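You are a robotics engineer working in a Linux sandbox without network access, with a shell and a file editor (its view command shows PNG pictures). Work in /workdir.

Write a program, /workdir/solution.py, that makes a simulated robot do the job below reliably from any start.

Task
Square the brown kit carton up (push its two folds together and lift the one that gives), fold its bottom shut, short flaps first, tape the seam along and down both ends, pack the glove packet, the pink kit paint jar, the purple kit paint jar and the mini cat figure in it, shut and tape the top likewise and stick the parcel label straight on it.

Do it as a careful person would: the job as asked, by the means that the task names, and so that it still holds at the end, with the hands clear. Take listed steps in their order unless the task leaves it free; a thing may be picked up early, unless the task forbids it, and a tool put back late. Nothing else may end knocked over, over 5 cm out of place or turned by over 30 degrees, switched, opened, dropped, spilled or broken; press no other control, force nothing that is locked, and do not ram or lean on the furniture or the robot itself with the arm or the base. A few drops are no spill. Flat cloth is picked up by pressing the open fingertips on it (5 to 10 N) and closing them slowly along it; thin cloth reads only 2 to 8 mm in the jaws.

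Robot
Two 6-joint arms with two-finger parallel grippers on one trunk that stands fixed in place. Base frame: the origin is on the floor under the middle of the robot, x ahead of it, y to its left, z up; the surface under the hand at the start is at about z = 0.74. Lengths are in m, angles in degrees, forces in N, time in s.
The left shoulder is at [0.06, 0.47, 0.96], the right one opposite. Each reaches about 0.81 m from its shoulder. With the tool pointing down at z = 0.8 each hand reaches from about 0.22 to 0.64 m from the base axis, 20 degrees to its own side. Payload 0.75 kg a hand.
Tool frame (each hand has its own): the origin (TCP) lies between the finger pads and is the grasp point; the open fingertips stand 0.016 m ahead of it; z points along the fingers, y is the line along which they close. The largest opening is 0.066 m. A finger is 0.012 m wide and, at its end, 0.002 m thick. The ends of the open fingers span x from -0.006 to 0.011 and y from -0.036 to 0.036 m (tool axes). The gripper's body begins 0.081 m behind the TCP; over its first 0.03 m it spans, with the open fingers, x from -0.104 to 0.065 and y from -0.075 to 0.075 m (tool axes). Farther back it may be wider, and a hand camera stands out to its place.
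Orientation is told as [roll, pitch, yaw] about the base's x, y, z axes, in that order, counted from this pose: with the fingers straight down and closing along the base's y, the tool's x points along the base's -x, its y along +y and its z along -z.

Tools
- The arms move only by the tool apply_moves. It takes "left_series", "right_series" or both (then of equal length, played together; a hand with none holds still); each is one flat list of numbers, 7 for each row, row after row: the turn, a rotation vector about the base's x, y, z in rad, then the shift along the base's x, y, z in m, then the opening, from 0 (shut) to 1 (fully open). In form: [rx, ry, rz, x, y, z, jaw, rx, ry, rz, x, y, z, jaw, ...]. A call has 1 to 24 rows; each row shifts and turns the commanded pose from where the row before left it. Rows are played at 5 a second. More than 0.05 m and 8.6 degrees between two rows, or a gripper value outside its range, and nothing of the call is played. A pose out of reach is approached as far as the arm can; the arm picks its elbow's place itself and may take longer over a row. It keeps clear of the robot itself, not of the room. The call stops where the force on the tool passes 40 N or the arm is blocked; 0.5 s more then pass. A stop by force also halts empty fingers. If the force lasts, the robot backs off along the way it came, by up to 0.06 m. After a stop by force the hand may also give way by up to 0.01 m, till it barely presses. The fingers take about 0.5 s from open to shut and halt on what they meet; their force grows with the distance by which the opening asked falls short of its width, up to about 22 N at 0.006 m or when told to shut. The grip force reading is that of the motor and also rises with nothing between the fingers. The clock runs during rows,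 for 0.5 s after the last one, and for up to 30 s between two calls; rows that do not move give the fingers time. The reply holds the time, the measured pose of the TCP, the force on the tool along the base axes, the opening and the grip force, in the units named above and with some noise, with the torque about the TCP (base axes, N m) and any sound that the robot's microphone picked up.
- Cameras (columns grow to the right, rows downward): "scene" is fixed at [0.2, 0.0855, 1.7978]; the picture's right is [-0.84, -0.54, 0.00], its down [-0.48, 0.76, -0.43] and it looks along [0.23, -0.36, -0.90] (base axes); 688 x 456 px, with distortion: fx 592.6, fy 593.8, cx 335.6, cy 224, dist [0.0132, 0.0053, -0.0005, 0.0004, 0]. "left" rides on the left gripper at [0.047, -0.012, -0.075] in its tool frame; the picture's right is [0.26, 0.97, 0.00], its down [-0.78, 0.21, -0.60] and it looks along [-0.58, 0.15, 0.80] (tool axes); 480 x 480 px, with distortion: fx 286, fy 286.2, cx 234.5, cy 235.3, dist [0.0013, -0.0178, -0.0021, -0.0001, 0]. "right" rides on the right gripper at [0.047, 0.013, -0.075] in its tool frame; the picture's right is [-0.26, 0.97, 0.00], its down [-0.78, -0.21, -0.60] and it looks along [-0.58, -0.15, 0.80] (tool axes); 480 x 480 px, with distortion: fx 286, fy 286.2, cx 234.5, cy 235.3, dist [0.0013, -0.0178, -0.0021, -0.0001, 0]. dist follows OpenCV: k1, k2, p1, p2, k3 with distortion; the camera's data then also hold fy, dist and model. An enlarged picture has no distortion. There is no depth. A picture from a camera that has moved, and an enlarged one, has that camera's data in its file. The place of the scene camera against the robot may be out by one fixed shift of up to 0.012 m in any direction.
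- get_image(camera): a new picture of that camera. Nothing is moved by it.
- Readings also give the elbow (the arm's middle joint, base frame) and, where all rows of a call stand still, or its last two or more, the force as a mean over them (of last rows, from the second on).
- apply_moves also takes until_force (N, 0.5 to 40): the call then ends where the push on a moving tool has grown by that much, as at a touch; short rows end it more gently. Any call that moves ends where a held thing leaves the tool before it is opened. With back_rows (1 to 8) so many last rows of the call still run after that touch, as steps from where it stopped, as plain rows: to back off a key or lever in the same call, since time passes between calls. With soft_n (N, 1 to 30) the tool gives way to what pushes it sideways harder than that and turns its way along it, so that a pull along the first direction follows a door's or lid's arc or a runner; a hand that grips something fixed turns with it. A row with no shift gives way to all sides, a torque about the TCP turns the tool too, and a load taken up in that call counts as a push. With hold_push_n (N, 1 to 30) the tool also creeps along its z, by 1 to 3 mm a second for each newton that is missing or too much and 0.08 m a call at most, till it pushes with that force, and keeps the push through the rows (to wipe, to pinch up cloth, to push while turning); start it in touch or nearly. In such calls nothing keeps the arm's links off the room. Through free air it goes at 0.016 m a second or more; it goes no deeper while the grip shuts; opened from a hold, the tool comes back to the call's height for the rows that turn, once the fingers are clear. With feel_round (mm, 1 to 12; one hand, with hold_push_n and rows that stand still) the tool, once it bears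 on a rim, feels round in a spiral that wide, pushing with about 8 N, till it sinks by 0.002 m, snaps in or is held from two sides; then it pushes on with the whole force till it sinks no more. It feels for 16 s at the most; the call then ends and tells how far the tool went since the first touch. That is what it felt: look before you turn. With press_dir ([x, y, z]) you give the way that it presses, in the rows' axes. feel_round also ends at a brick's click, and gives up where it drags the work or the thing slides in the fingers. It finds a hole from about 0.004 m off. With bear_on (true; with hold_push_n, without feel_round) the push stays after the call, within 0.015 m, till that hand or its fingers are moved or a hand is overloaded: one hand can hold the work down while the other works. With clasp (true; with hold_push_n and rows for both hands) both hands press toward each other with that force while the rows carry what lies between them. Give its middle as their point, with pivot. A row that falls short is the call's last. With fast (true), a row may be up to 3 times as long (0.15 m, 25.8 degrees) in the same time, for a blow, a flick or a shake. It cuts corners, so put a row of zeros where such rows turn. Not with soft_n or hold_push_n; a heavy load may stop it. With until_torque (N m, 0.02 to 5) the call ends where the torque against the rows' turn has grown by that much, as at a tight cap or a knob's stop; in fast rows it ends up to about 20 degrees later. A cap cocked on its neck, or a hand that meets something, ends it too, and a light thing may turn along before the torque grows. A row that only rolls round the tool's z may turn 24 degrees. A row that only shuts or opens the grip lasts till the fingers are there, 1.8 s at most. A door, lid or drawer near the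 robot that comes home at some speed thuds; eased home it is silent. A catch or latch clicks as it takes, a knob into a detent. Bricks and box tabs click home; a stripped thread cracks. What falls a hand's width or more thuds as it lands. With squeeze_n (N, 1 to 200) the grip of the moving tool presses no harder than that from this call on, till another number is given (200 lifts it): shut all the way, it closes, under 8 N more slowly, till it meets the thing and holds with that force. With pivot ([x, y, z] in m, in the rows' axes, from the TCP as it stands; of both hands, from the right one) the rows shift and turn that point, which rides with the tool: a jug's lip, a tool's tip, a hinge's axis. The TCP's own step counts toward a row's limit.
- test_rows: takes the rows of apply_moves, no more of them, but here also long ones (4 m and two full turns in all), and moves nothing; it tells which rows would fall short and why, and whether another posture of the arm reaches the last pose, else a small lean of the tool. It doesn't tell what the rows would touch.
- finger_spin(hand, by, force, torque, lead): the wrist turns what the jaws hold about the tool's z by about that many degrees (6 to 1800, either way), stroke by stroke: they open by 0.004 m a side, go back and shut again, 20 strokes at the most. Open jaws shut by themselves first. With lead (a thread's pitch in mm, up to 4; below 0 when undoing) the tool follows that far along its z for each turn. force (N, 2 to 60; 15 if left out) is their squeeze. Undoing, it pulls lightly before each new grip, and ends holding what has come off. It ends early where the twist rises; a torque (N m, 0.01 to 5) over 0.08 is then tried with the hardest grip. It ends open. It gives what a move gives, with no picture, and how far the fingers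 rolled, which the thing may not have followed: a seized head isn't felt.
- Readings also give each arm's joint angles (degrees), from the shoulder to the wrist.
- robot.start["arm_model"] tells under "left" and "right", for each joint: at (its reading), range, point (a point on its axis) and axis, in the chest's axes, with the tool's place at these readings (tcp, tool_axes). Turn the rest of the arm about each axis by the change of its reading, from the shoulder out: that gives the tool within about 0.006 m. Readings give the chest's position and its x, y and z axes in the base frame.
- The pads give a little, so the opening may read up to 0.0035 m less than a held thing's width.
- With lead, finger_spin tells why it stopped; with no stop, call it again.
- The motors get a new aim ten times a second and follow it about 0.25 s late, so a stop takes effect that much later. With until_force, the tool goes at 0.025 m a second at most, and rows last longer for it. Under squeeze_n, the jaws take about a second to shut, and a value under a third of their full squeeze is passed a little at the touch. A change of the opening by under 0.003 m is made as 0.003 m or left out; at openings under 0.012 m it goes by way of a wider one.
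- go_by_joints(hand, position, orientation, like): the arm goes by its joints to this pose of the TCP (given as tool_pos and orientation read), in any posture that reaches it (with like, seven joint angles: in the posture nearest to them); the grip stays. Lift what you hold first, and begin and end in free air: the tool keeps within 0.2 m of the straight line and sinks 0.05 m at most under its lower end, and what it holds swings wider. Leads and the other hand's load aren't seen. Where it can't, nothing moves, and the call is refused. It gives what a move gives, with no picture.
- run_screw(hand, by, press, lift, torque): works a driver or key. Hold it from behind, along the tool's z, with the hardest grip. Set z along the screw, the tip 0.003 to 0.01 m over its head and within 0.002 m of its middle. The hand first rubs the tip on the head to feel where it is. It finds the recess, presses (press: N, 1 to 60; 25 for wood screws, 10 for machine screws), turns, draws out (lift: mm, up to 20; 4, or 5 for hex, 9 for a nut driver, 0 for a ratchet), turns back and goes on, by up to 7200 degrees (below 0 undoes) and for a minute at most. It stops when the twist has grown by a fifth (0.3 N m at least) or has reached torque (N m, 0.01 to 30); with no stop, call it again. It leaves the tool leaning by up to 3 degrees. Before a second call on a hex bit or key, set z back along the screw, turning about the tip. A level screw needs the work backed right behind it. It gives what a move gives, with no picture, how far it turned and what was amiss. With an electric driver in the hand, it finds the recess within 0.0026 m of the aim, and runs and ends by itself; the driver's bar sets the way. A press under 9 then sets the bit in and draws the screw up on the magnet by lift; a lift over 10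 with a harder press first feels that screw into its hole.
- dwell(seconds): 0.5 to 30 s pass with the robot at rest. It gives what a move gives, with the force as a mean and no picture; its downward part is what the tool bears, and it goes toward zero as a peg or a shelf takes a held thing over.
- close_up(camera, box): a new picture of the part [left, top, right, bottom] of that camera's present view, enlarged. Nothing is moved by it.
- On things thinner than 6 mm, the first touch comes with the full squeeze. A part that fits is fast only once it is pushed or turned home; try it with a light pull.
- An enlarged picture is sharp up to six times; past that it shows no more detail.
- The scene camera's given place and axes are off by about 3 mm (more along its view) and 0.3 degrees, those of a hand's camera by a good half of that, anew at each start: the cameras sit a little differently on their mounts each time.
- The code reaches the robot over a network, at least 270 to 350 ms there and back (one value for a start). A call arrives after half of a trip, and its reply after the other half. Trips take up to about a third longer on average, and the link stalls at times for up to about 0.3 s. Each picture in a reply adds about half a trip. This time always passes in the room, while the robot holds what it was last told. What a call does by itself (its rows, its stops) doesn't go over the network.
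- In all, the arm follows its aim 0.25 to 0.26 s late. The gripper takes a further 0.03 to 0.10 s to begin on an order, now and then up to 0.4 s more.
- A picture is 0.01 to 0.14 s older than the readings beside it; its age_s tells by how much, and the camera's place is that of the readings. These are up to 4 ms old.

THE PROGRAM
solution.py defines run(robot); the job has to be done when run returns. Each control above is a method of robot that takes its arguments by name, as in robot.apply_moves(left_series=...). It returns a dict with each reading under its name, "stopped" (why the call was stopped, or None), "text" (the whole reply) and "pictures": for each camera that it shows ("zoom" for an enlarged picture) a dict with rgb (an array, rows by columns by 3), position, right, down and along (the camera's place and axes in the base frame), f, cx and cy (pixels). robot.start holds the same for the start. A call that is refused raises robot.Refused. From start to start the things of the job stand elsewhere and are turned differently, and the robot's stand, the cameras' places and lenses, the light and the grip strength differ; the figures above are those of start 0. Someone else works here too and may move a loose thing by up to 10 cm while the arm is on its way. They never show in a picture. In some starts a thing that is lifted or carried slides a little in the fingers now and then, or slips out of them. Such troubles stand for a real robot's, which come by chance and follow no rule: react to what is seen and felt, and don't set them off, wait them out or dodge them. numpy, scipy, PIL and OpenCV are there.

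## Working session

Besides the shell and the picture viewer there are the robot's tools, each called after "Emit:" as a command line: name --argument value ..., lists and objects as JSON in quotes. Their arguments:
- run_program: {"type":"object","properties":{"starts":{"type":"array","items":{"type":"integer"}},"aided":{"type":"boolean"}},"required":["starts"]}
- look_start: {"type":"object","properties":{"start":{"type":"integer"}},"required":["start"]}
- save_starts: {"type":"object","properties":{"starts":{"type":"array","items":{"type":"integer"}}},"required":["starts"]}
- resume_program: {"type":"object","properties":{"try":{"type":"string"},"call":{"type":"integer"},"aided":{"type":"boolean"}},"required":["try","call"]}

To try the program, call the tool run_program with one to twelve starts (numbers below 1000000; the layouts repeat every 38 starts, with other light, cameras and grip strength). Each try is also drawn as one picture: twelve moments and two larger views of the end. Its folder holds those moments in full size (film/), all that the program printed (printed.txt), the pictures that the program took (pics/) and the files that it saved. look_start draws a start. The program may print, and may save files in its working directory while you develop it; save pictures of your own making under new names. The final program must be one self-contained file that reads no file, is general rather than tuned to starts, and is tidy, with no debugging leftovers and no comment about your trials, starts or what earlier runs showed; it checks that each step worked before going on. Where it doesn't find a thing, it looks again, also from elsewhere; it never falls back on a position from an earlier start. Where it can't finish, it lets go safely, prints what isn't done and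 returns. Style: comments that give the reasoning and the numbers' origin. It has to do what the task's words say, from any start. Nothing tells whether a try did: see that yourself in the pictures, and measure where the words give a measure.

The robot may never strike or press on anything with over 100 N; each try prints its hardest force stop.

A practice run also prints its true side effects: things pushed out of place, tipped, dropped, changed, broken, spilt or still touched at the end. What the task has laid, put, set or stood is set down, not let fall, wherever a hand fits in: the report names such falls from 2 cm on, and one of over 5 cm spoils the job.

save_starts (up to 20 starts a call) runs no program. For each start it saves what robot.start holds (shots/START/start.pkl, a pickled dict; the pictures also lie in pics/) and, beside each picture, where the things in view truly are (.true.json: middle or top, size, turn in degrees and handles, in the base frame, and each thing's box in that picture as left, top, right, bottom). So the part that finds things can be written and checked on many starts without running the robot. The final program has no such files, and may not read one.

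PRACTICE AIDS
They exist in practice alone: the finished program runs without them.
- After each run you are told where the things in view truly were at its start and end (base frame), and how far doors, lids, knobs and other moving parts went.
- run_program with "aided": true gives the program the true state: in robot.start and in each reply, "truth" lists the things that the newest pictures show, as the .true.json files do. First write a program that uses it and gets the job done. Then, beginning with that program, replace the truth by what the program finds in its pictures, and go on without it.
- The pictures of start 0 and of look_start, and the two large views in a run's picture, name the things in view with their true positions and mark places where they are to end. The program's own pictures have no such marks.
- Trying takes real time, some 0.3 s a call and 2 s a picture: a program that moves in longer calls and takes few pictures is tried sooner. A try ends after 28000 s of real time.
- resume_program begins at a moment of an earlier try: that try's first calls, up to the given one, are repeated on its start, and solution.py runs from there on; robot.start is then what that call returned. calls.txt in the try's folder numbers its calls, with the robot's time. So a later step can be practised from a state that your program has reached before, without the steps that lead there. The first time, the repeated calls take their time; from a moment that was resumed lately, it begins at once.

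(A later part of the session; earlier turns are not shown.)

```bash
cd /workdir; cat src/a_geom.py src/b_motion.py
```

```text
import re
from itertools import product

import cv2
import numpy as np
from scipy import ndimage
from scipy.optimize import least_squares
from scipy.spatial import cKDTree
from scipy.spatial.transform import Rotation

# ---------------------------------------------------------------- geometry
# Poses are 4 x 4 matrices in the base frame; lengths are in m and angles in degrees.

X, Y, Z = np.eye(3)
TABLE = 0.74
HANDS = ('left', 'right')
DOWN = np.diag([-1.0, 1.0, -1.0])  # the tool's axes at orientation [0, 0, 0]


class Trouble(Exception):
    """A step can't go on as planned."""


def vec(*a):
    return np.array(a, float)


def norm(v):
    return float(np.linalg.norm(v))


def unit(v):
    return np.asarray(v, float) / norm(v)


def cos(a):
    return np.cos(np.radians(a))


def sin(a):
    return np.sin(np.radians(a))


def tan(a):
    return np.tan(np.radians(a))


def wrap(a, period=360):
    return (a + period / 2) % period - period / 2


def heading(v):
    return float(np.degrees(np.arctan2(v[1], v[0])))


def rot(axis, angle):
    x, y, z = unit(axis)
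    k = np.array([[0, -z, y], [z, 0, -x], [-y, x, 0]])
    return np.eye(3) + sin(angle) * k + (1 - cos(angle)) * k @ k


def spin(v):
    """The rotation of a rotation vector given in degrees."""
    return rot(v, norm(v)) if norm(v) > 1e-12 else np.eye(3)


def pose(p=(0, 0, 0), R=np.eye(3)):
    T = np.eye(4)
    T[:3, :3], T[:3, 3] = R, p
    return T


def inv(T):
    return pose(-T[:3, :3].T @ T[:3, 3], T[:3, :3].T)


def at(T, p):
    return np.asarray(p, float) @ T[:3, :3].T + T[:3, 3]


def shifted(T, d):
    return pose(T[:3, 3] + d, T[:3, :3])


def turned(T, axis, angle, about=None):
    about = T[:3, 3] if about is None else np.asarray(about, float)
    R = rot(axis, angle)
    return pose(about + R @ (T[:3, 3] - about), R @ T[:3, :3])


def tool(p, z, y):
    """The tool at p with its fingers along z, closing as nearly along y as that allows."""
    z = unit(z)
    y = unit(y - z * (z @ y))
    return pose(p, np.column_stack([np.cross(y, z), y, z]))


def fingers(tip, z, y):
    """The same for the point between the fingertips, which is 16 mm ahead of the TCP."""
    T = tool(tip, z, y)
    return shifted(T, -T[:3, :3] @ vec(0.003, 0, 0.016))


def turn_between(A, B):
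    """The rotation vector, in rad about the base's axes, that takes pose A to pose B."""
    return Rotation.from_matrix(B[:3, :3] @ A[:3, :3].T).as_rotvec()


def between(A, B, share):
    R = spin(share * np.degrees(turn_between(A, B))) @ A[:3, :3]
    return pose(A[:3, 3] + share * (B[:3, 3] - A[:3, 3]), R)


# ---------------------------------------------------------------- the arms
# Link lengths and joint ranges are those of robot.start["arm_model"]. Its third joint is
# fixed, which leaves six; the left arm is the mirror image of the right one.

SHOULDER = {'left': vec(0.06, 0.47, 0.96), 'right': vec(0.06, -0.47, 0.96)}
MIRROR = {'left': vec(-1, 1, 1, -1, 1, -1), 'right': np.ones(6)}
UPPER_ARM, FOREARM, HAND = np.hypot(0.3, 0.06), 0.3, 0.2
CRANK = np.degrees(np.arctan2(0.06, 0.3))
LOWEST = vec(-175, -104, 2, -175, -105, -175)
HIGHEST = vec(175, 70, 178, 175, 126, 175)


def links(side, q):
    """The tool's pose, the elbow, the wrist and the six joint axes at the joint angles q."""
    q = q * MIRROR[side]
    waist = rot(Z, q[0])
    elbow = SHOULDER[side] + waist @ rot(Y, q[1] + CRANK)[:, 2] * UPPER_ARM
    fore = waist @ rot(Y, q[1] + q[2])
    wrist = elbow + fore[:, 2] * FOREARM
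    rolled = fore @ rot(Z, q[3])
    R = rolled @ rot(Y, q[4]) @ rot(Z, q[5])
    axes = np.array([Z, waist[:, 1], waist[:, 1], fore[:, 2], rolled[:, 1], R[:, 2]])
    return pose(wrist + R[:, 2] * HAND, R), elbow, wrist, axes * MIRROR[side][:, None]


def fk(side, q):
    return links(side, q)[0]


def ik(side, T):
    """The joint angles for the tool pose T, or None. The wrist is always bent the same way,
    since rows can't take it through its straight pose."""
    w = T[:3, 3] - HAND * T[:3, 2] - SHOULDER[side]
    c = (w @ w - UPPER_ARM ** 2 - FOREARM ** 2) / (2 * UPPER_ARM * FOREARM)
    if abs(c) > 1:
        return None
    bend = np.degrees(np.arccos(c))
    lean = heading([w[2], np.hypot(w[0], w[1])]) - heading([UPPER_ARM + FOREARM * c, FOREARM * sin(bend)])
    M = (rot(Z, heading(w)) @ rot(Y, lean + bend)).T @ T[:3, :3]
    wrist = heading(M[:, 2]), np.degrees(np.arccos(np.clip(M[2, 2], -1, 1))), heading([-M[2, 0], M[2, 1]])
    q = vec(heading(w), lean - CRANK, bend + CRANK, *wrist) * MIRROR[side]
    return q if (q >= LOWEST).all() and (q <= HIGHEST).all() else None


# ---------------------------------------------------------------- room to move
# The hand is taken as points on a few solids, measured in the scene camera's pictures and
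# checked against the gripper's given size. Everything else is taken as boxes.


def solid(near, far, step=0.009):
    """Points on the skin between two rectangles (z, x from, x to, y from, y to) across the tool."""
    points = []
    count = int(abs(near[0] - far[0]) / step) + 2
    for k, (z, x0, x1, y0, y1) in enumerate(np.linspace(near, far, count)):
        xs, ys = (np.linspace(a, b, int(abs(b - a) / step) + 2) for a, b in ((x0, x1), (y0, y1)))
        points += [(x, y, z) for x in xs for y in ys if k in (0, count - 1) or x in (x0, x1) or y in (y0, y1)]
    return np.array(points)


FINGER = np.vstack([solid((0.016, -0.0015, 0.008, 0, 0.002), (-0.04, -0.023, 0.022, 0, 0.022)),
                    solid((-0.048, -0.023, 0.022, 0, 0.023), (-0.081, -0.022, 0.014, 0, 0.028), 0.014)])
PALM = np.vstack([solid((-0.081, -0.028, 0.01, -0.075, 0.075), (-0.106, -0.028, 0.01, -0.075, 0.075), 0.012),
                  solid((-0.083, -0.035, 0.02, -0.03, 0.03), (-0.2, -0.025, 0.025, -0.03, 0.03), 0.018),
                  solid((-0.097, -0.104, -0.075, -0.022, 0.022), (-0.135, -0.095, -0.03, -0.022, 0.022), 0.014)])
LENS = solid((-0.072, 0.043, 0.06, 0.005, 0.024), (-0.092, 0.04, 0.065, 0.005, 0.024), 0.01)
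LINK_RADIUS = 0.045


def hand_points(side, width):
    """The gripper in the tool's frame, with the fingers that far apart."""
    finger = FINGER + Y * width / 2
    return np.vstack([finger, finger * vec(1, -1, 1), PALM, LENS * vec(1, 1 if side == 'right' else -1, 1)])


def link_points(side, q):
    """Points along the middle of the upper arm and the forearm."""
    _, elbow, wrist, _ = links(side, q)
    return np.vstack([np.linspace(SHOULDER[side], elbow, 7), np.linspace(elbow, wrist, 10)])


def gap(points, boxes):
    """The least distance from the points to boxes given as (pose, size); below 0 inside one."""
    least = 0.1
    middle = points.mean(0)
    spread = np.sqrt(((points - middle) ** 2).sum(1).max())
    for T, size in boxes:
        half = np.asarray(size) / 2
        if (np.abs((middle - T[:3, 3]) @ T[:3, :3]) - half).max() - spread < least:
            d = np.abs((points - T[:3, 3]) @ T[:3, :3]) - half
            d = d[d.max(1) < max(least, 0)]
            if len(d):
                least = min(least, (np.linalg.norm(np.maximum(d, 0), axis=1) + np.minimum(d.max(1), 0)).min())
    return least


def slack(side, q):
    """How far an arm is from stretching, from its joints' ends and from a straight wrist, where
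    it would have to whirl. One degree counts as 2 mm."""
    stretch = norm(links(side, q)[2] - SHOULDER[side])
    return min(0.595 - stretch, 0.002 * min(np.minimum(q - LOWEST, HIGHEST - q).min(), q[4] - 8))


# The table, at its largest, and the arms' platform.
FURNITURE = [(pose((0.65, 0, TABLE - 0.1)), (1.0, 3.0, 0.2)), (pose((-0.04, 0, 0.635)), (0.446, 1.3, 0.4))]


class Room:
    """What one arm has to keep clear of: the furniture, some boxes and the other arm."""

    def __init__(self, arm, other, boxes, width, beside=None):
        self.arm, self.boxes = arm, FURNITURE + list(boxes)
        self.points = np.vstack([hand_points(arm.side, width), arm.load])
        track = [other.aim] if beside is None else [other.joints_for(T) for T in beside]
        points = np.vstack([hand_points(other.side, other.width), other.load])
        self.hand = cKDTree(np.vstack([at(other.true_pose(q), points) for q in track]))
        self.limb = cKDTree(np.vstack([link_points(other.side, q + other.zero) for q in track]))

    def clearance(self, q):
        points = at(self.arm.true_pose(q), self.points)
        limb = link_points(self.arm.side, q + self.arm.zero)
        near = lambda tree, some: tree.query(some, distance_upper_bound=0.15)[0].min()
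        # Both arms may be out of place, so they keep 8 mm more from each other than from things.
        arms = min(near(self.hand, points[::4]), near(self.limb, limb) - 2 * LINK_RADIUS,
                   min(near(self.limb, points[::4]), near(self.hand, limb)) - LINK_RADIUS) - 0.008
        return min(arms, gap(points, self.boxes), gap(limb[4:], self.boxes) - LINK_RADIUS)

    def route(self, start, goal):
        """Joint angles to pass on the way, found by growing a random tree from either end."""
        ends = [(q, self.clearance(q)) for q in (start, goal)]

        def free(a, b):
            count = int(np.abs(b - a).max() / 2.5) + 2
            for k in sorted(range(1, count + 1), key=lambda k: -(k & -k)):
                q = a + (b - a) * k / count
                # 25 mm in the open, less where the way begins or ends close to something.
                need = min([0.025] + [had - 0.003 + 0.001 * np.abs(q - end).max() for end, had in ends])
                if self.clearance(q) < need:
                    return False
            return True

        if free(start, goal):
            return [goal]
        random = np.random.default_rng(0)
        trees = [[start]], [[goal]]
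        for n in range(400):
            scatter = min(6 + n / 4, 35)
            via = start + (goal - start) * random.uniform(-0.1, 1.1)
            via = via + scatter * (random.normal(size=6) * vec(0.6, 0.6, 0.6, 1, 1, 1) - vec(0, 0.6, 0, 0, 0, 0))
            via = np.clip(via, np.maximum(LOWEST, vec(-175, -80, 20, -175, 12, -175)), HIGHEST - 5)
            if self.clearance(via) < 0.025:
                continue
            joined = []
            for tree in trees:
                nearest = sorted(tree[1:], key=lambda way: np.abs(way[-1] - via).sum())[:2]
                joined.append(next((way for way in tree[:1] + nearest if free(way[-1], via)), None))
            if all(way is not None for way in joined):
                return joined[0][1:] + [via] + joined[1][::-1]
            for tree, way in zip(trees, joined):
                if way is not None:
                    tree.append(way + [via])
        raise Trouble(f'the {self.arm.side} hand finds no free way')


# ---------------------------------------------------------------- moving
# A soft joint rests short of its command by its friction and sags under the arm's weight.
# Both are added to the command beforehand. The figures, in degrees, are fits of commanded
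# against read joint angles; the sag's are per metre of lever of the elbow, wrist and TCP.

FRICTION = vec(0.2, 1.03, 0.48, 0.32, 0.26, 0.27)
SAG = np.array([[0, 0, 0], [1.66, 0.88, 1.53], [0, 1.55, -0.48], [0, 0, 3.25], [0, 0, 0.9], [0, 0, 0]])
OPENING = 0.066
HOME = {'left': tool((0.28, 0.27, 1.03), -Z, rot(Z, -30) @ Y), 'right': tool((0.28, -0.42, 1.03), -Z, Y)}


class Arm:
    def __init__(self, side, reading):
        self.side = side
        self.zero = np.zeros(6)  # true minus read joint angles
        self.base = np.eye(4)  # takes the shoulder from its nominal place to its true one
        self.bias = np.zeros(6)  # tracking error that friction and sag don't explain
        self.way = np.zeros(6)  # the way each joint last moved, -1 to 1
        self.jaw = 1.0
        self.load = np.zeros((0, 3))  # points on what the hand holds, in the tool's frame
        self.read(reading)
        self.restart()

    def read(self, reading):
        get = lambda name: np.array(reading[self.side + '_' + name], float)
        R = Rotation.from_euler('xyz', get('orientation'), degrees=True).as_matrix() @ DOWN
        self.read_pose = pose(get('tool_pos'), R)
        self.q = np.delete(get('joint angles'), 2)
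        self.force = get('wrist_force')
        self.width = float(get('grip_width'))

    def restart(self):
        """After a stop the robot's own aim lies where the tool is."""
        self.sent, self.aim = self.read_pose, self.q

    def true_pose(self, q):
        return self.base @ fk(self.side, q + self.zero)

    @property
    def tcp(self):
        return self.true_pose(self.q)

    @property
    def goal(self):
        return self.true_pose(self.aim)

    @property
    def lag(self):
        """How far the tool is held off its goal; the joints make about 1 N of each mm."""
        return self.tcp[:3, 3] - self.goal[:3, 3]

    def joints_for(self, T):
        q = ik(self.side, inv(self.base) @ T)
        return None if q is None else q - self.zero

    def sag(self, q):
        T, elbow, wrist, axes = links(self.side, q)
        pivots = np.array([SHOULDER[self.side]] * 2 + [elbow] + [wrist] * 3)
        levers = [-np.cross(axes, p - pivots)[:, 2] for p in (elbow, wrist, T[:3, 3])]
        return (SAG * np.transpose(levers)).sum(1)

    def command(self, q):
        """The pose to ask for so that the joints go on from their last aim to q."""
        self.way = np.clip(self.way + (q - self.aim) / 0.15, -1, 1)
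        self.aim = q
        return fk(self.side, q + FRICTION * self.way - self.sag(q) - self.bias)


class Body:
    def __init__(self, robot):
        self.robot = robot
        self.heard = []
        self.arms = {side: Arm(side, robot.start) for side in HANDS}
        self.left, self.right = self.arms['left'], self.arms['right']

    def call(self, name, **arguments):
        reply = getattr(self.robot, name)(**arguments)
        self.heard += re.findall('rip|snap|thud', ' '.join(re.findall('heard:.*', reply['text'])))
        if 'left_tool_pos' in reply:
            for arm in self.arms.values():
                arm.read(reply)
        return reply

    def play(self, tracks, jaws=None, rest=0, **options):
        """Plays lists of joint angles, one row each, and tells whether they ran to their end."""
        for side, jaw in (jaws or {}).items():
            self.arms[side].jaw = float(np.clip(jaw / OPENING, 0, 1))
        arms = [self.arms[side] for side in HANDS if side in tracks or side in (jaws or {})]
        count = max([len(track) for track in tracks.values()] + [1])
        rows = []
        for i in range(count):
            poses = [arm.command(tracks[arm.side][i]) if arm.side in tracks else arm.sent for arm in arms]
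            steps = [np.r_[turn_between(arm.sent, T), T[:3, 3] - arm.sent[:3, 3]] for arm, T in zip(arms, poses)]
            parts = int(max(max(norm(s[:3]) / 0.148, norm(s[3:]) / 0.049) for s in steps)) + 1
            rows += [[s / parts for s in steps]] * parts
            for arm, T in zip(arms, poses):
                arm.sent = T
        rows += [[np.zeros(6)] * len(arms)] * rest
        for first in range(0, len(rows), 24):
            series = {arm.side + '_series': [float(a) for row in rows[first:first + 24] for a in (*row[k], arm.jaw)]
                      for k, arm in enumerate(arms)}
            reply = self.call('apply_moves', **series, **options)
            if reply['stopped'] or 'out of reach' in reply['text']:
                for arm in arms:
                    arm.restart()
                    if not reply['stopped']:  # the rows ended early, but the aim still bears the arm
                        arm.sent = arm.command(arm.q)
                return False
        return True

    def move(self, paths, speed=0.15, turn=35, **options):
        """Moves the tools in step along straight lines through the poses of their paths."""
        paths = {side: [path] if isinstance(path, np.ndarray) else path for side, path in paths.items()}
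        last = {side: self.arms[side].goal for side in paths}
        tracks = {side: [self.arms[side].aim] for side in paths}
        for poses in zip(*paths.values()):
            ends = dict(zip(paths, poses))
            seconds = max(max(norm(T[:3, 3] - last[side][:3, 3]) / speed,
                              np.degrees(norm(turn_between(last[side], T))) / turn) for side, T in ends.items())
            count = max(1, int(np.ceil(5 * seconds - 0.01)))
            for side, T in ends.items():
                for i in range(count):
                    q = self.arms[side].joints_for(between(last[side], T, (i + 1) / count))
                    if q is None or np.abs(q - tracks[side][-1]).max() > 60:
                        raise Trouble(f'the {side} hand cannot reach {np.round(T[:3, 3], 2)}')
                    tracks[side].append(q)
            last = ends
        return self.play({side: track[1:] for side, track in tracks.items()}, **options)

    def swing(self, side, stations, **options):
        """Moves by straight lines in joint space."""
        track = [self.arms[side].aim]
        self.arms[side].bias = np.zeros(6)  # it holds for one posture only
        for q in stations:
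            way = [fk(side, p) for p in np.linspace(track[-1], q, 9)]
            length = max(norm(B[:3, 3] - A[:3, 3]) / 0.042 for A, B in zip(way, way[1:]))
            turn = max(norm(turn_between(A, B)) / 0.135 for A, B in zip(way, way[1:]))
            count = int(max(8 * length, 8 * turn, np.abs(q - track[-1]).max() / 10)) + 1
            track += list(np.linspace(track[-1], q, count + 1)[1:])
        return self.play({side: track[1:]}, **options)

    def room(self, side, boxes, width=None, beside=None):
        arm, other = (self.left, self.right) if side == 'left' else (self.right, self.left)
        return Room(arm, other, boxes, arm.width if width is None else width, beside)

    def travel(self, side, T, boxes, width=None):
        """Takes a hand through free air to T, round these boxes, and sets its opening on the way."""
        arm = self.arms[side]
        goal = arm.joints_for(T)
        if goal is None:
            raise Trouble(f'the {side} hand cannot reach {np.round(T[:3, 3], 2)}')
        stations = self.room(side, boxes, max(arm.width, width or 0)).route(arm.aim, goal)
        return self.swing(side, stations, jaws=None if width is None else {side: width})

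    def rate(self, side, paths, boxes, width=0.0, beside=None, enough=0.03):
        """The room and reach left by the best of these paths, each a list of poses, and its index.
        The arm must also be able to aim 35 mm below the last pose, as it does to press."""
        arm, room = self.arms[side], self.room(side, boxes, width, beside)
        ranked = []
        for index, path in enumerate(paths):
            track = [arm.joints_for(T) for T in path + [shifted(path[-1], -0.035 * Z)]]
            if all(q is not None for q in track) and np.abs(np.diff(track, axis=0)).max() < 90:
                del track[-1]
                reach = min(slack(side, q + arm.zero) for q in track)
                # Among paths with equal room, those that are easily reached come first.
                bonus = 0.1 * min(reach, 0.06) - 2e-5 * np.abs(track[0] - arm.aim).sum()
                ranked.append((min(reach, enough), bonus, index, track))
        best, choice = -1, (-1, None)
        for score, bonus, index, track in sorted(ranked, key=lambda r: -r[0] - r[1]):
            for q in track[::-1]:
                if score + bonus > best:
                    score = min(score, room.clearance(q))
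            if score + bonus > best:
                best, choice = score + bonus, (score, index)
        return choice

    def best(self, side, make, options, boxes, width=0.0, beside=None):
        """The option for which make gives the path with the most room."""
        options = list(options)
        room, index = self.rate(side, [make(*option) for option in options], boxes, width, beside)
        if room < 0:
            raise Trouble(f'the {side} hand has no room at {np.round(make(*options[0])[-1][:3, 3], 2)}')
        return options[index]

    def jump(self, side, q):
        """Goes by the robot's own planner, if that agrees; it also makes the aim known exactly."""
        arm = self.arms[side]
        before = arm.aim
        T = arm.command(q)
        angles = Rotation.from_matrix(T[:3, :3] @ DOWN).as_euler('xyz', degrees=True)
        try:
            self.call('go_by_joints', hand=side, position=T[:3, 3].tolist(), orientation=angles.tolist(),
                      like=np.insert(q, 2, 0).tolist())
        except self.robot.Refused:
            arm.aim = before
            return False
        arm.sent = T
        return True

    def settle(self, *sides, within=0.002, tries=3):
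        """Takes out what is left of the tracking error. The tools have to be free of contact."""
        for _ in range(tries):
            arms = [self.arms[side] for side in sides]
            arms = [arm for arm in arms if norm(arm.lag) > within or norm(turn_between(arm.tcp, arm.goal)) > 0.02]
            if not arms:
                return
            for arm in arms:
                error = arm.q - arm.aim
                off = np.abs(error) > 0.12
                arm.bias = np.clip(arm.bias + off * error * np.where(error * arm.way < 0, 1, 0.7), -4, 4)
                arm.way = np.where(off, -np.sign(error), arm.way)
            self.play({arm.side: [arm.aim] for arm in arms})

    def trace(self, paths, most=0.012, speed=0.05):
        """Follows paths under a light load: each step adds what the tool fell short by in the
        one before, up to a limit, so that the force stays small where something is in the way."""
        extra = {side: np.zeros(3) for side in paths}
        for poses in zip(*paths.values()):
            if not self.move({side: shifted(T, extra[side]) for side, T in zip(paths, poses)}, speed=speed):
                return False
            for side, T in zip(paths, poses):
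                extra[side] = extra[side] + 0.8 * (T[:3, 3] - self.arms[side].tcp[:3, 3])
                extra[side] *= min(1, most / max(norm(extra[side]), 1e-9))
        return True

    def grip(self, side, width, **options):
        return self.play({}, jaws={side: width}, **options)

    def shift(self, side, by, **options):
        return self.move({side: shifted(self.arms[side].goal, by)}, **options)

    def lower(self, sides, step, most=0.045):
        """Lowers what the hands hold in small steps until the table bears it."""
        arms = [self.arms[side] for side in sides]
        hanging = np.mean([arm.lag[2] for arm in arms])
        for _ in range(int(most / step)):
            self.move({arm.side: shifted(arm.goal, -step * Z) for arm in arms})
            # Friction alone can hold a joint back by some 4 mm at the tool.
            if np.mean([arm.lag[2] for arm in arms]) - hanging > 0.0055:
                return
```

```bash
cd /workdir; cat src/c_vision.py src/d_carton.py
```

```text
# ---------------------------------------------------------------- cameras


def nudge(p, about=np.zeros(3)):
    """A small correction: a shift p[:3] in mm and a turn p[3:] in degrees about a point."""
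    R = spin(p[3:])
    return pose(p[:3] / 1000 + about - R @ about, R)


def camera_pose(picture):
    axes = np.column_stack([picture[name] for name in ('right', 'down', 'along')])
    return pose(picture['position'], Rotation.from_matrix(axes).as_matrix())


class View:
    """A picture freed of distortion, with the camera's pose as the robot gave it."""

    def __init__(self, picture):
        f = picture['f']
        self.K = np.array([[f, 0, picture['cx']], [0, picture.get('fy', f), picture['cy']], [0, 0, 1]])
        rgb = np.asarray(picture['rgb'], np.float32)
        if picture.get('dist') is not None:
            rgb = cv2.undistort(rgb, self.K, np.array(picture['dist'], float))
        self.rgb = rgb
        self.given = self.T = camera_pose(picture)
        self.side = self.q = None  # the hand that carries the camera, and its arm's joint angles
        self.free = np.ones(rgb.shape[:2], np.float32)  # 0 where the robot hides the room
        self.colours = self.light = self.scale = None
        self.tints = {}

    def pixels(self, points, T=None):
        local = at(inv(self.T if T is None else T), points)
        return (local[..., :2] / np.maximum(local[..., 2:], 0.005)) * np.diag(self.K)[:2] + self.K[:2, 2]

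    def rays(self, pixels):
        xy = (np.asarray(pixels, float) - self.K[:2, 2]) / np.diag(self.K)[:2]
        return np.concatenate([xy, np.ones(xy.shape[:-1] + (1,))], -1) @ self.T[:3, :3].T

    def on_level(self, pixels, z):
        rays = self.rays(pixels)
        return self.T[:3, 3] + rays * ((z - self.T[2, 3]) / rays[..., 2:])

    def hide(self, points, margin=6):
        """Marks the convex hull of these points as hidden."""
        hull = cv2.convexHull(np.clip(self.pixels(points), -3000, 3000).astype(np.int32))
        cv2.fillConvexPoly(self.free, hull, 0)
        cv2.polylines(self.free, [hull], True, 0, 2 * margin)

    def hide_balls(self, points, radius):
        depths = at(inv(self.T), points)[:, 2]
        for pixel, depth in zip(np.clip(self.pixels(points), -3000, 3000).astype(int).tolist(), depths):
            if depth > radius + 0.01:
                cv2.circle(self.free, pixel, int(self.K[0, 0] * radius / depth) + 1, 0, -1)

    def look_up(self, image, points):
        """The image's values at these points, and how well each is seen, from 0 to 1."""
        pixels = self.pixels(points)
        return sample(image, pixels), sample(self.free, pixels)

    def balance(self):
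        """Gives the colours as logarithms, relative to the grey table: brightness, red against
        green and blue against green. That takes out each camera's exposure and colour cast."""
        logs = np.log(cv2.GaussianBlur(self.rgb, (0, 0), 0.7) + 6) @ np.float32([[1 / 3, 1, 0], [1 / 3, -1, -1], [1 / 3, 0, 1]])
        values, seen = self.look_up(logs, grid(TABLE)[24:-24:2, :-48:2])
        values = values[seen > 0.99] if (seen > 0.99).sum() > 50 else logs.reshape(-1, 3)
        grey = values[(np.abs(values[:, 1] - 0.02) < 0.16) & (np.abs(values[:, 2] + 0.06) < 0.16) & (values[:, 0] > 3.9)]
        self.colours = logs - np.median(grey if len(grey) > 20 else values, 0)
        self.light = self.colours[..., 0].copy()
        self.scale = self.K[0, 0] / max(self.T[2, 3] - TABLE, 0.15) / 1.2  # pixels to a metre, roughly


def grid(z):
    """Points 4 mm apart on a level over the table, as far as the hands reach."""
    x, y = np.meshgrid(np.arange(0.152, 0.82, 0.004), np.arange(-0.84, 0.58, 0.004), indexing='ij')
    return np.stack([x, y, np.full_like(x, z)], -1)


def sample(image, pixels):
    """The image's values at pixels given as a table; 0 beyond its border."""
    pixels = np.asarray(pixels, np.float32)
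    return cv2.remap(image, pixels[..., 0], pixels[..., 1], cv2.INTER_LINEAR)


def finger_points(width):
    """The corners of each finger in the tool's frame: a thin triangle, 12 mm wide at its end."""
    return [np.array([[x, sign * (width / 2 + y), z] for z, xs, ys in ((0.016, (-0.006, 0.008), (0, 0.003)),
                                                                       (-0.06, (-0.024, 0.024), (0, 0.022)))
                      for x in xs for y in ys]) for sign in (-1, 1)]


def edge_points(edges, step=0.008):
    """Points along edges (from, to), each with a second point that gives the edge's direction."""
    rows = []
    for a, b in edges:
        a, b = np.asarray(a, float), np.asarray(b, float)
        count = max(2, int(norm(b - a) / step))
        rows += [(p, p + 0.002 * unit(b - a)) for p in a + np.outer((np.arange(count) + 0.5) / count, b - a)]
    return np.array(rows)


def find_steps(view, image, points, reach, least):
    """Looks across each edge, within reach pixels, for where the image falls most steeply.

    Seen from the camera, an edge runs with its bright side on the left. Gives which points had
    such a step, the pixels where it lies and the edges' normals in the picture."""
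    here, ahead = view.pixels(points[:, 0]), view.pixels(points[:, 1])
    along = (ahead - here) / np.maximum(np.linalg.norm(ahead - here, axis=1, keepdims=True), 1e-9)
    normal = np.column_stack([-along[:, 1], along[:, 0]])
    offsets = np.arange(-reach - 2, reach + 2.1, 0.5)
    line = here[:, None] + offsets[None, :, None] * normal[:, None]
    profile = np.mean([sample(image, line + k * along[:, None]) for k in (-1.5, 0, 1.5)], 0)
    profile = ndimage.gaussian_filter1d(profile, 1.5, axis=1)
    free = ndimage.minimum_filter1d(sample(view.free, line), 9, axis=1)[:, 3:-3] > 0.99
    fall = np.where(free, profile[:, :-6] - profile[:, 6:], 0)
    best = np.argmax(fall[:, 1:-1] * (1 - 0.3 * (offsets[4:-4] / reach) ** 2), axis=1) + 1
    a, b, c = (fall[np.arange(len(best)), best + k] for k in (-1, 0, 1))
    found = (b > least) & (b >= a) & (b >= c) & (a > 0) & (c > 0) & free[:, free.shape[1] // 2]
    offset = offsets[3:-3][best] + 0.25 * (a - c) / np.minimum(a - 2 * b + c, -1e-9)
    return found, here + offset[:, None] * normal, normal


# Hue (the angle of blue against red, both taken against green), its tolerance, and the
# strength from which it counts in full; measured on the things themselves.
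HUES = {'brown': (-55, 22, 0.27), 'pink': (28, 14, 0.35), 'purple': (61, 14, 0.35), 'blue': (145, 22, 0.45),
        'red': (-3, 12, 0.6), 'orange': (-56, 18, 0.75)}


def tint(view, name):
    """How much each pixel is of that colour, from 0 to 1."""
    if name not in view.tints:
        light, red, blue = np.moveaxis(view.colours, -1, 0)
        strength = np.hypot(red, blue)
        if name in ('light', 'white'):
            image = np.clip(0.6 + light if name == 'light' else light / 0.25, 0, 1) * np.clip(2 - strength / 0.2, 0, 1)
        elif name == 'relief':  # grey with shading, as opposed to the even table
            slope = np.hypot(*np.gradient(cv2.GaussianBlur(light, (0, 0), view.scale / 2000))) * view.scale / 1000
            image = cv2.GaussianBlur(np.clip(slope / 0.03 - 0.3, 0, 1) * (strength < 0.16) * view.free, (0, 0), view.scale / 200)
        else:
            hue, tolerance, full = HUES[name]
            off = wrap(np.degrees(np.arctan2(blue, red)) - hue) / tolerance
            image = np.clip((strength / full - 0.2) / 0.8, 0, 1) * np.exp(-off ** 4) * np.clip((light + 1.6) / 0.5, 0, 1)
        view.tints[name] = image.astype(np.float32)
    return view.tints[name]


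# A pattern is a list of level patches: (colour, weight, points in the thing's frame).


def rectangle(x0, x1, y0, y1, z, step=0.003):
    xs, ys = (a + (b - a) * (np.arange(n) + 0.5) / n
              for a, b, n in ((a, b, int((b - a) / step) + 1) for a, b in ((x0, x1), (y0, y1))))
    return np.array([(x, y, z) for x in xs for y in ys])


def border(x0, x1, y0, y1, z, width, step=0.003):
    """A band round a rectangle, or within its edge if the width is negative."""
    grow, shrink = max(width, 0), max(-width, 0)
    a0, a1, b0, b1 = x0 - grow, x1 + grow, y0 - grow, y1 + grow
    x0, x1, y0, y1 = x0 + shrink, x1 - shrink, y0 + shrink, y1 - shrink
    return np.vstack([rectangle(*part, z, step) for part in
                      ((a0, x0, b0, b1), (x1, a1, b0, b1), (x0, x1, b0, y0), (x0, x1, y1, b1))])


def ring(inner, outer, z, step=0.0015):
    points = rectangle(-outer, outer, -outer, outer, z, step)
    radius = np.hypot(points[:, 0], points[:, 1])
    return points[(radius >= inner) & (radius < outer)]


def likeness(views, pattern, T):
    """How well the pictures show the pattern at T, up to about 1, and what share of it they see."""
    total, least = 0, 1
    for colour, weight, points in pattern:
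        looks = np.array([view.look_up(tint(view, colour), at(T, points)[None]) for view in views])[:, :, 0]
        seen = looks[:, 1].sum(0)
        total += weight * (looks[:, 0] * looks[:, 1]).sum() / (seen.sum() + 0.02 * len(points))
        least = min(least, np.minimum(seen, 1).mean())
    return total, least


def climb(score, steps, rounds=5):
    """The best offsets near 0 for a score, by trying steps that are halved in each round."""
    p, best = np.zeros(len(steps)), score(np.zeros(len(steps)))
    for step in np.outer(0.5 ** np.arange(rounds), steps):
        for _ in range(8):
            before = best
            for change in np.vstack([np.diag(step), -np.diag(step)]):
                trial = score(p + change)
                if trial > best:
                    p, best = p + change, trial
            if best == before:
                break
    return p


def slid(T, p):
    """T moved on the table by p[:2] and turned about its own upright axis by p[2]."""
    return pose(T[:3, 3] + vec(p[0], p[1], 0), rot(Z, p[2]) @ T[:3, :3])


def refine(score, T, turn, rounds=5):
    return slid(T, climb(lambda p: score(slid(T, p)), (0.004, 0.004, turn), rounds))


def plan(views, colour, z):
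    """That colour's share at each point of the grid, over all the views that see the point."""
    points = grid(z)
    looks = np.array([view.look_up(tint(view, colour), points) for view in views])
    return ((looks[:, 0] * looks[:, 1]).sum(0) / (looks[:, 1].sum(0) + 0.3)).astype(np.float32)


def search(views, pattern, height, yaws, allowed):
    """The pose, among the allowed points of the grid, at which the pattern shows best. Paint
    splashes and prints fall apart here, since the views agree only at a patch's true height."""
    plans = [plan(views, colour, height + points[0, 2]) for colour, _, points in pattern]
    best = -np.inf, None
    for yaw in yaws:
        score = 0
        for shares, (_, weight, points) in zip(plans, pattern):
            cells = np.round((points @ rot(Z, yaw).T)[:, :2] / 0.004).astype(int)
            half = np.abs(cells).max()
            kernel = np.zeros((2 * half + 1,) * 2, np.float32)
            np.add.at(kernel, tuple((cells + half).T), weight / len(points))
            score = score + cv2.filter2D(shares, -1, kernel, borderType=cv2.BORDER_CONSTANT)
        score = np.where(allowed, score, -9)
        if score.max() > best[0]:
            best = score.max(), pose(grid(height).reshape(-1, 3)[score.argmax()], rot(Z, yaw))
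    return best[1]


def draw_figure(balls, points, sight):
    """A white figure made of ellipsoids (middle, half axes), as seen along lines through these
    points: its brightness against the table under light from above, and where it is."""
    local, way = (points[..., None, :] - balls[:, 0]) / balls[:, 1], sight / balls[:, 1]
    a, b, c = (way ** 2).sum(1), (local * way).sum(-1), (local ** 2).sum(-1) - 1
    root = b * b - a * c
    near = np.where(root > 0, (np.sqrt(np.abs(root)) - b) / a, -9)
    first = near.argmax(-1)
    hit = points + near.max(-1)[..., None] * sight
    normal = (hit - balls[first, 0]) / balls[first, 1] ** 2
    foot = (balls[:, 0, 2] - balls[:, 1, 2]).min()
    ground = points + sight * ((foot - points[..., 2:]) / sight[2])
    shadow = np.exp(-(ground[..., :2] ** 2).sum(-1) / 0.025 ** 2)
    inside = near.max(-1) > -9
    light = 0.2 * normal[..., 2] / np.linalg.norm(normal, axis=-1) + 6 * hit[..., 2] - 0.2  # fitted to close-ups
    return np.where(inside, light, -0.6 * shadow).astype(np.float32), inside


def detail(image):
    return cv2.GaussianBlur(image, (0, 0), 0.7) - cv2.GaussianBlur(image, (0, 0), 2.5)


def match_figure(views, balls, middle, yaws, span=0.016):
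    """The pose near that middle at which a drawing of the figure correlates best with the views."""
    step, half = 0.00125, 40
    reach = half + int(span / step)
    x, y = np.mgrid[-reach:reach + 1, -reach:reach + 1] * step
    level = np.stack([x, y, 0 * x], -1)
    core = level[reach - half:reach + half + 1, reach - half:reach + half + 1]
    scores, total = np.zeros((len(yaws), *np.subtract(x.shape, 2 * half))), 0.15
    for view in views:
        sight = view.T[:3, 3] - middle
        light, free = view.look_up(view.light, middle + level)
        if unit(sight)[2] < 0.6 or free[reach - 24:reach + 25, reach - 24:reach + 25].mean() < 0.8:
            continue
        weight = min(view.K[0, 0] / norm(sight) / 1000, 1.5) ** 2
        total += weight
        light = detail(light)
        for k, yaw in enumerate(yaws):
            drawing, inside = draw_figure(balls, core @ rot(Z, yaw), unit(sight) @ rot(Z, yaw))
            drawing = detail(drawing)
            mask = cv2.dilate(inside.astype(np.float32), np.ones((3, 3)), iterations=4)
            add = lambda image, kernel: cv2.matchTemplate(image * free, kernel * mask, cv2.TM_CCORR)
            floor = 0.0003 * mask.sum()  # the pictures' grain
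            scores[k] += weight * add(light, drawing) / np.sqrt((add(light ** 2, 1) + floor) * (add(1, drawing ** 2) + floor))
    k, i, j = np.unravel_index(scores.argmax(), scores.shape)
    return scores.max() / total, pose(middle + level[i + half, j + half], rot(Z, yaws[k]))


# ---------------------------------------------------------------- the carton
# Sizes between the creases, which lie on the inner faces of the board.

LENGTH, WIDTH, HEIGHT, FLAP, BOARD = 0.22, 0.15, 0.102, 0.076, 0.0035
SIDES = {'near': (X, LENGTH, WIDTH), 'far': (-X, LENGTH, WIDTH), 'left': (-Y, WIDTH, LENGTH), 'right': (Y, WIDTH, LENGTH)}

# The rim's height when the carton stands on its unfolded top flaps, and on its shut bottom.
UPSIDE_DOWN, UPRIGHT = TABLE + 0.177, TABLE + HEIGHT + BOARD

# The flat carton's frame lies on the table in the middle of the fold that gives way last, with x
# toward the other fold and y toward the top flaps. Its outline was fitted to close-ups.
FLAT_LENGTH, FLAT_HALF, FLAT_TOP = LENGTH + WIDTH, 0.1265, 0.0122
FLAT = [('brown', 0.5, rectangle(0.02, FLAT_LENGTH - 0.02, -0.105, 0.105, 0.01, 0.02)),
        ('brown', 0.5, border(0.002, FLAT_LENGTH - 0.002, -0.125, 0.125, 0.01, -0.012, 0.006)),
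        ('brown', -0.6, border(0.002, FLAT_LENGTH - 0.002, -0.125, 0.125, 0.01, 0.012, 0.006))]


def flat_edges():
    """The edges of the four uppermost flaps; those on the short wall slope up to the slot."""
    edges = []
    for sign in (-1, 1):
        for x0, x1, half, z0, z1 in ((0.0033, WIDTH - 0.0033, 0.123, 0.007, FLAT_TOP),
                                     (WIDTH + 0.0033, FLAT_LENGTH - 0.0033, FLAT_HALF, FLAT_TOP, FLAT_TOP)):
            corners = [vec(x, sign * y, z) for x, y, z in ((x1, 0.057, z1), (x1, half, z1), (x0, half, z0), (x0, 0.057, z0))]
            corners = corners[::sign]
            edges += zip(corners, corners[1:])
    return edge_points(edges)


class Tube:
    """The carton as it lies in the flat one's frame, with its short walls raised by an angle."""

    names = 'under', 'upper', 'lifted', 'following'

    def __init__(self, frame, angle=2.0):
        self.frame, self.angle = frame, angle

    def on_wall(self, angle, radius, along):
        """A point on the outside of the short wall that is lifted."""
        return at(self.frame, vec(LENGTH, along, BOARD) + rot(Y, -angle) @ vec(radius, 0, -BOARD))

    def as_box(self):
        """The same carton with its bottom flaps, which point toward -y, taken as the upper ones."""
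        middle = vec(LENGTH / 2, FLAP - FLAT_HALF, BOARD) + rot(Y, -self.angle)[:, 0] * WIDTH / 2
        return Box(self.frame @ pose(middle, np.column_stack([-X, -Z, -Y])), 90 - self.angle)

    def parts(self, without=()):
        """The walls, each with its flaps, as boxes."""
        raised, foot = rot(Y, -self.angle), BOARD * Z
        walls = ((foot, np.eye(3), LENGTH, -1), (foot + WIDTH * raised[:, 0], np.eye(3), LENGTH, 1),
                 (foot + LENGTH * X, raised, WIDTH, -1), (foot, raised, WIDTH, 1))
        return [(self.frame @ pose(start + R @ vec(span / 2, 0, out * BOARD / 2), R), (span, 2 * FLAT_HALF, BOARD))
                for name, (start, R, span, out) in zip(self.names, walls) if name not in without]


class Box:
    """The carton as it stands. Its frame lies in the middle between the creases of the long
    upper flaps; x runs along the seam, from the far end to the near one, and z is up."""

    def __init__(self, frame, skew=0.0):
        self.frame, self.skew = frame, skew  # skew: by how much the short walls are turned off square
        self.flaps = dict.fromkeys(SIDES, 0.0)  # 0 is upright, 90 is shut

    def hinge(self, name, angle):
        """A flap's frame: x along its crease, y out of its outer face, z to its free edge."""
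        out, span, _ = SIDES[name]
        slanted = rot(Z, -self.skew) @ out
        # The short flaps are creased one board lower, so that the long ones lie on them.
        middle, out = (out * span / 2 - Z * BOARD, slanted) if span == LENGTH else (slanted * span / 2, out)
        along = np.cross(out, Z)
        return self.frame @ pose(middle, rot(along, angle) @ np.column_stack([along, out, Z]))

    def on_flap(self, name, angle, radius, along=0.0, off=0.0):
        return at(self.hinge(name, angle), (along, BOARD + off, radius))

    def parts(self, without=()):
        """The walls and flaps as boxes, for the check of room."""
        boxes = []
        for name, (_, _, breadth) in SIDES.items():
            crease = self.hinge(name, 0)
            height = (crease[2, 3] if self.frame[2, 2] > 0.9 else UPSIDE_DOWN) - TABLE
            boxes.append((crease @ pose((0, BOARD / 2, -height / 2)), (breadth, BOARD, height)))
            if name not in without:
                middle = pose((0, BOARD / 2, FLAP / 2))
                boxes.append((self.hinge(name, self.flaps[name]) @ middle, (breadth - 2 * BOARD, BOARD, FLAP)))
        return boxes
```

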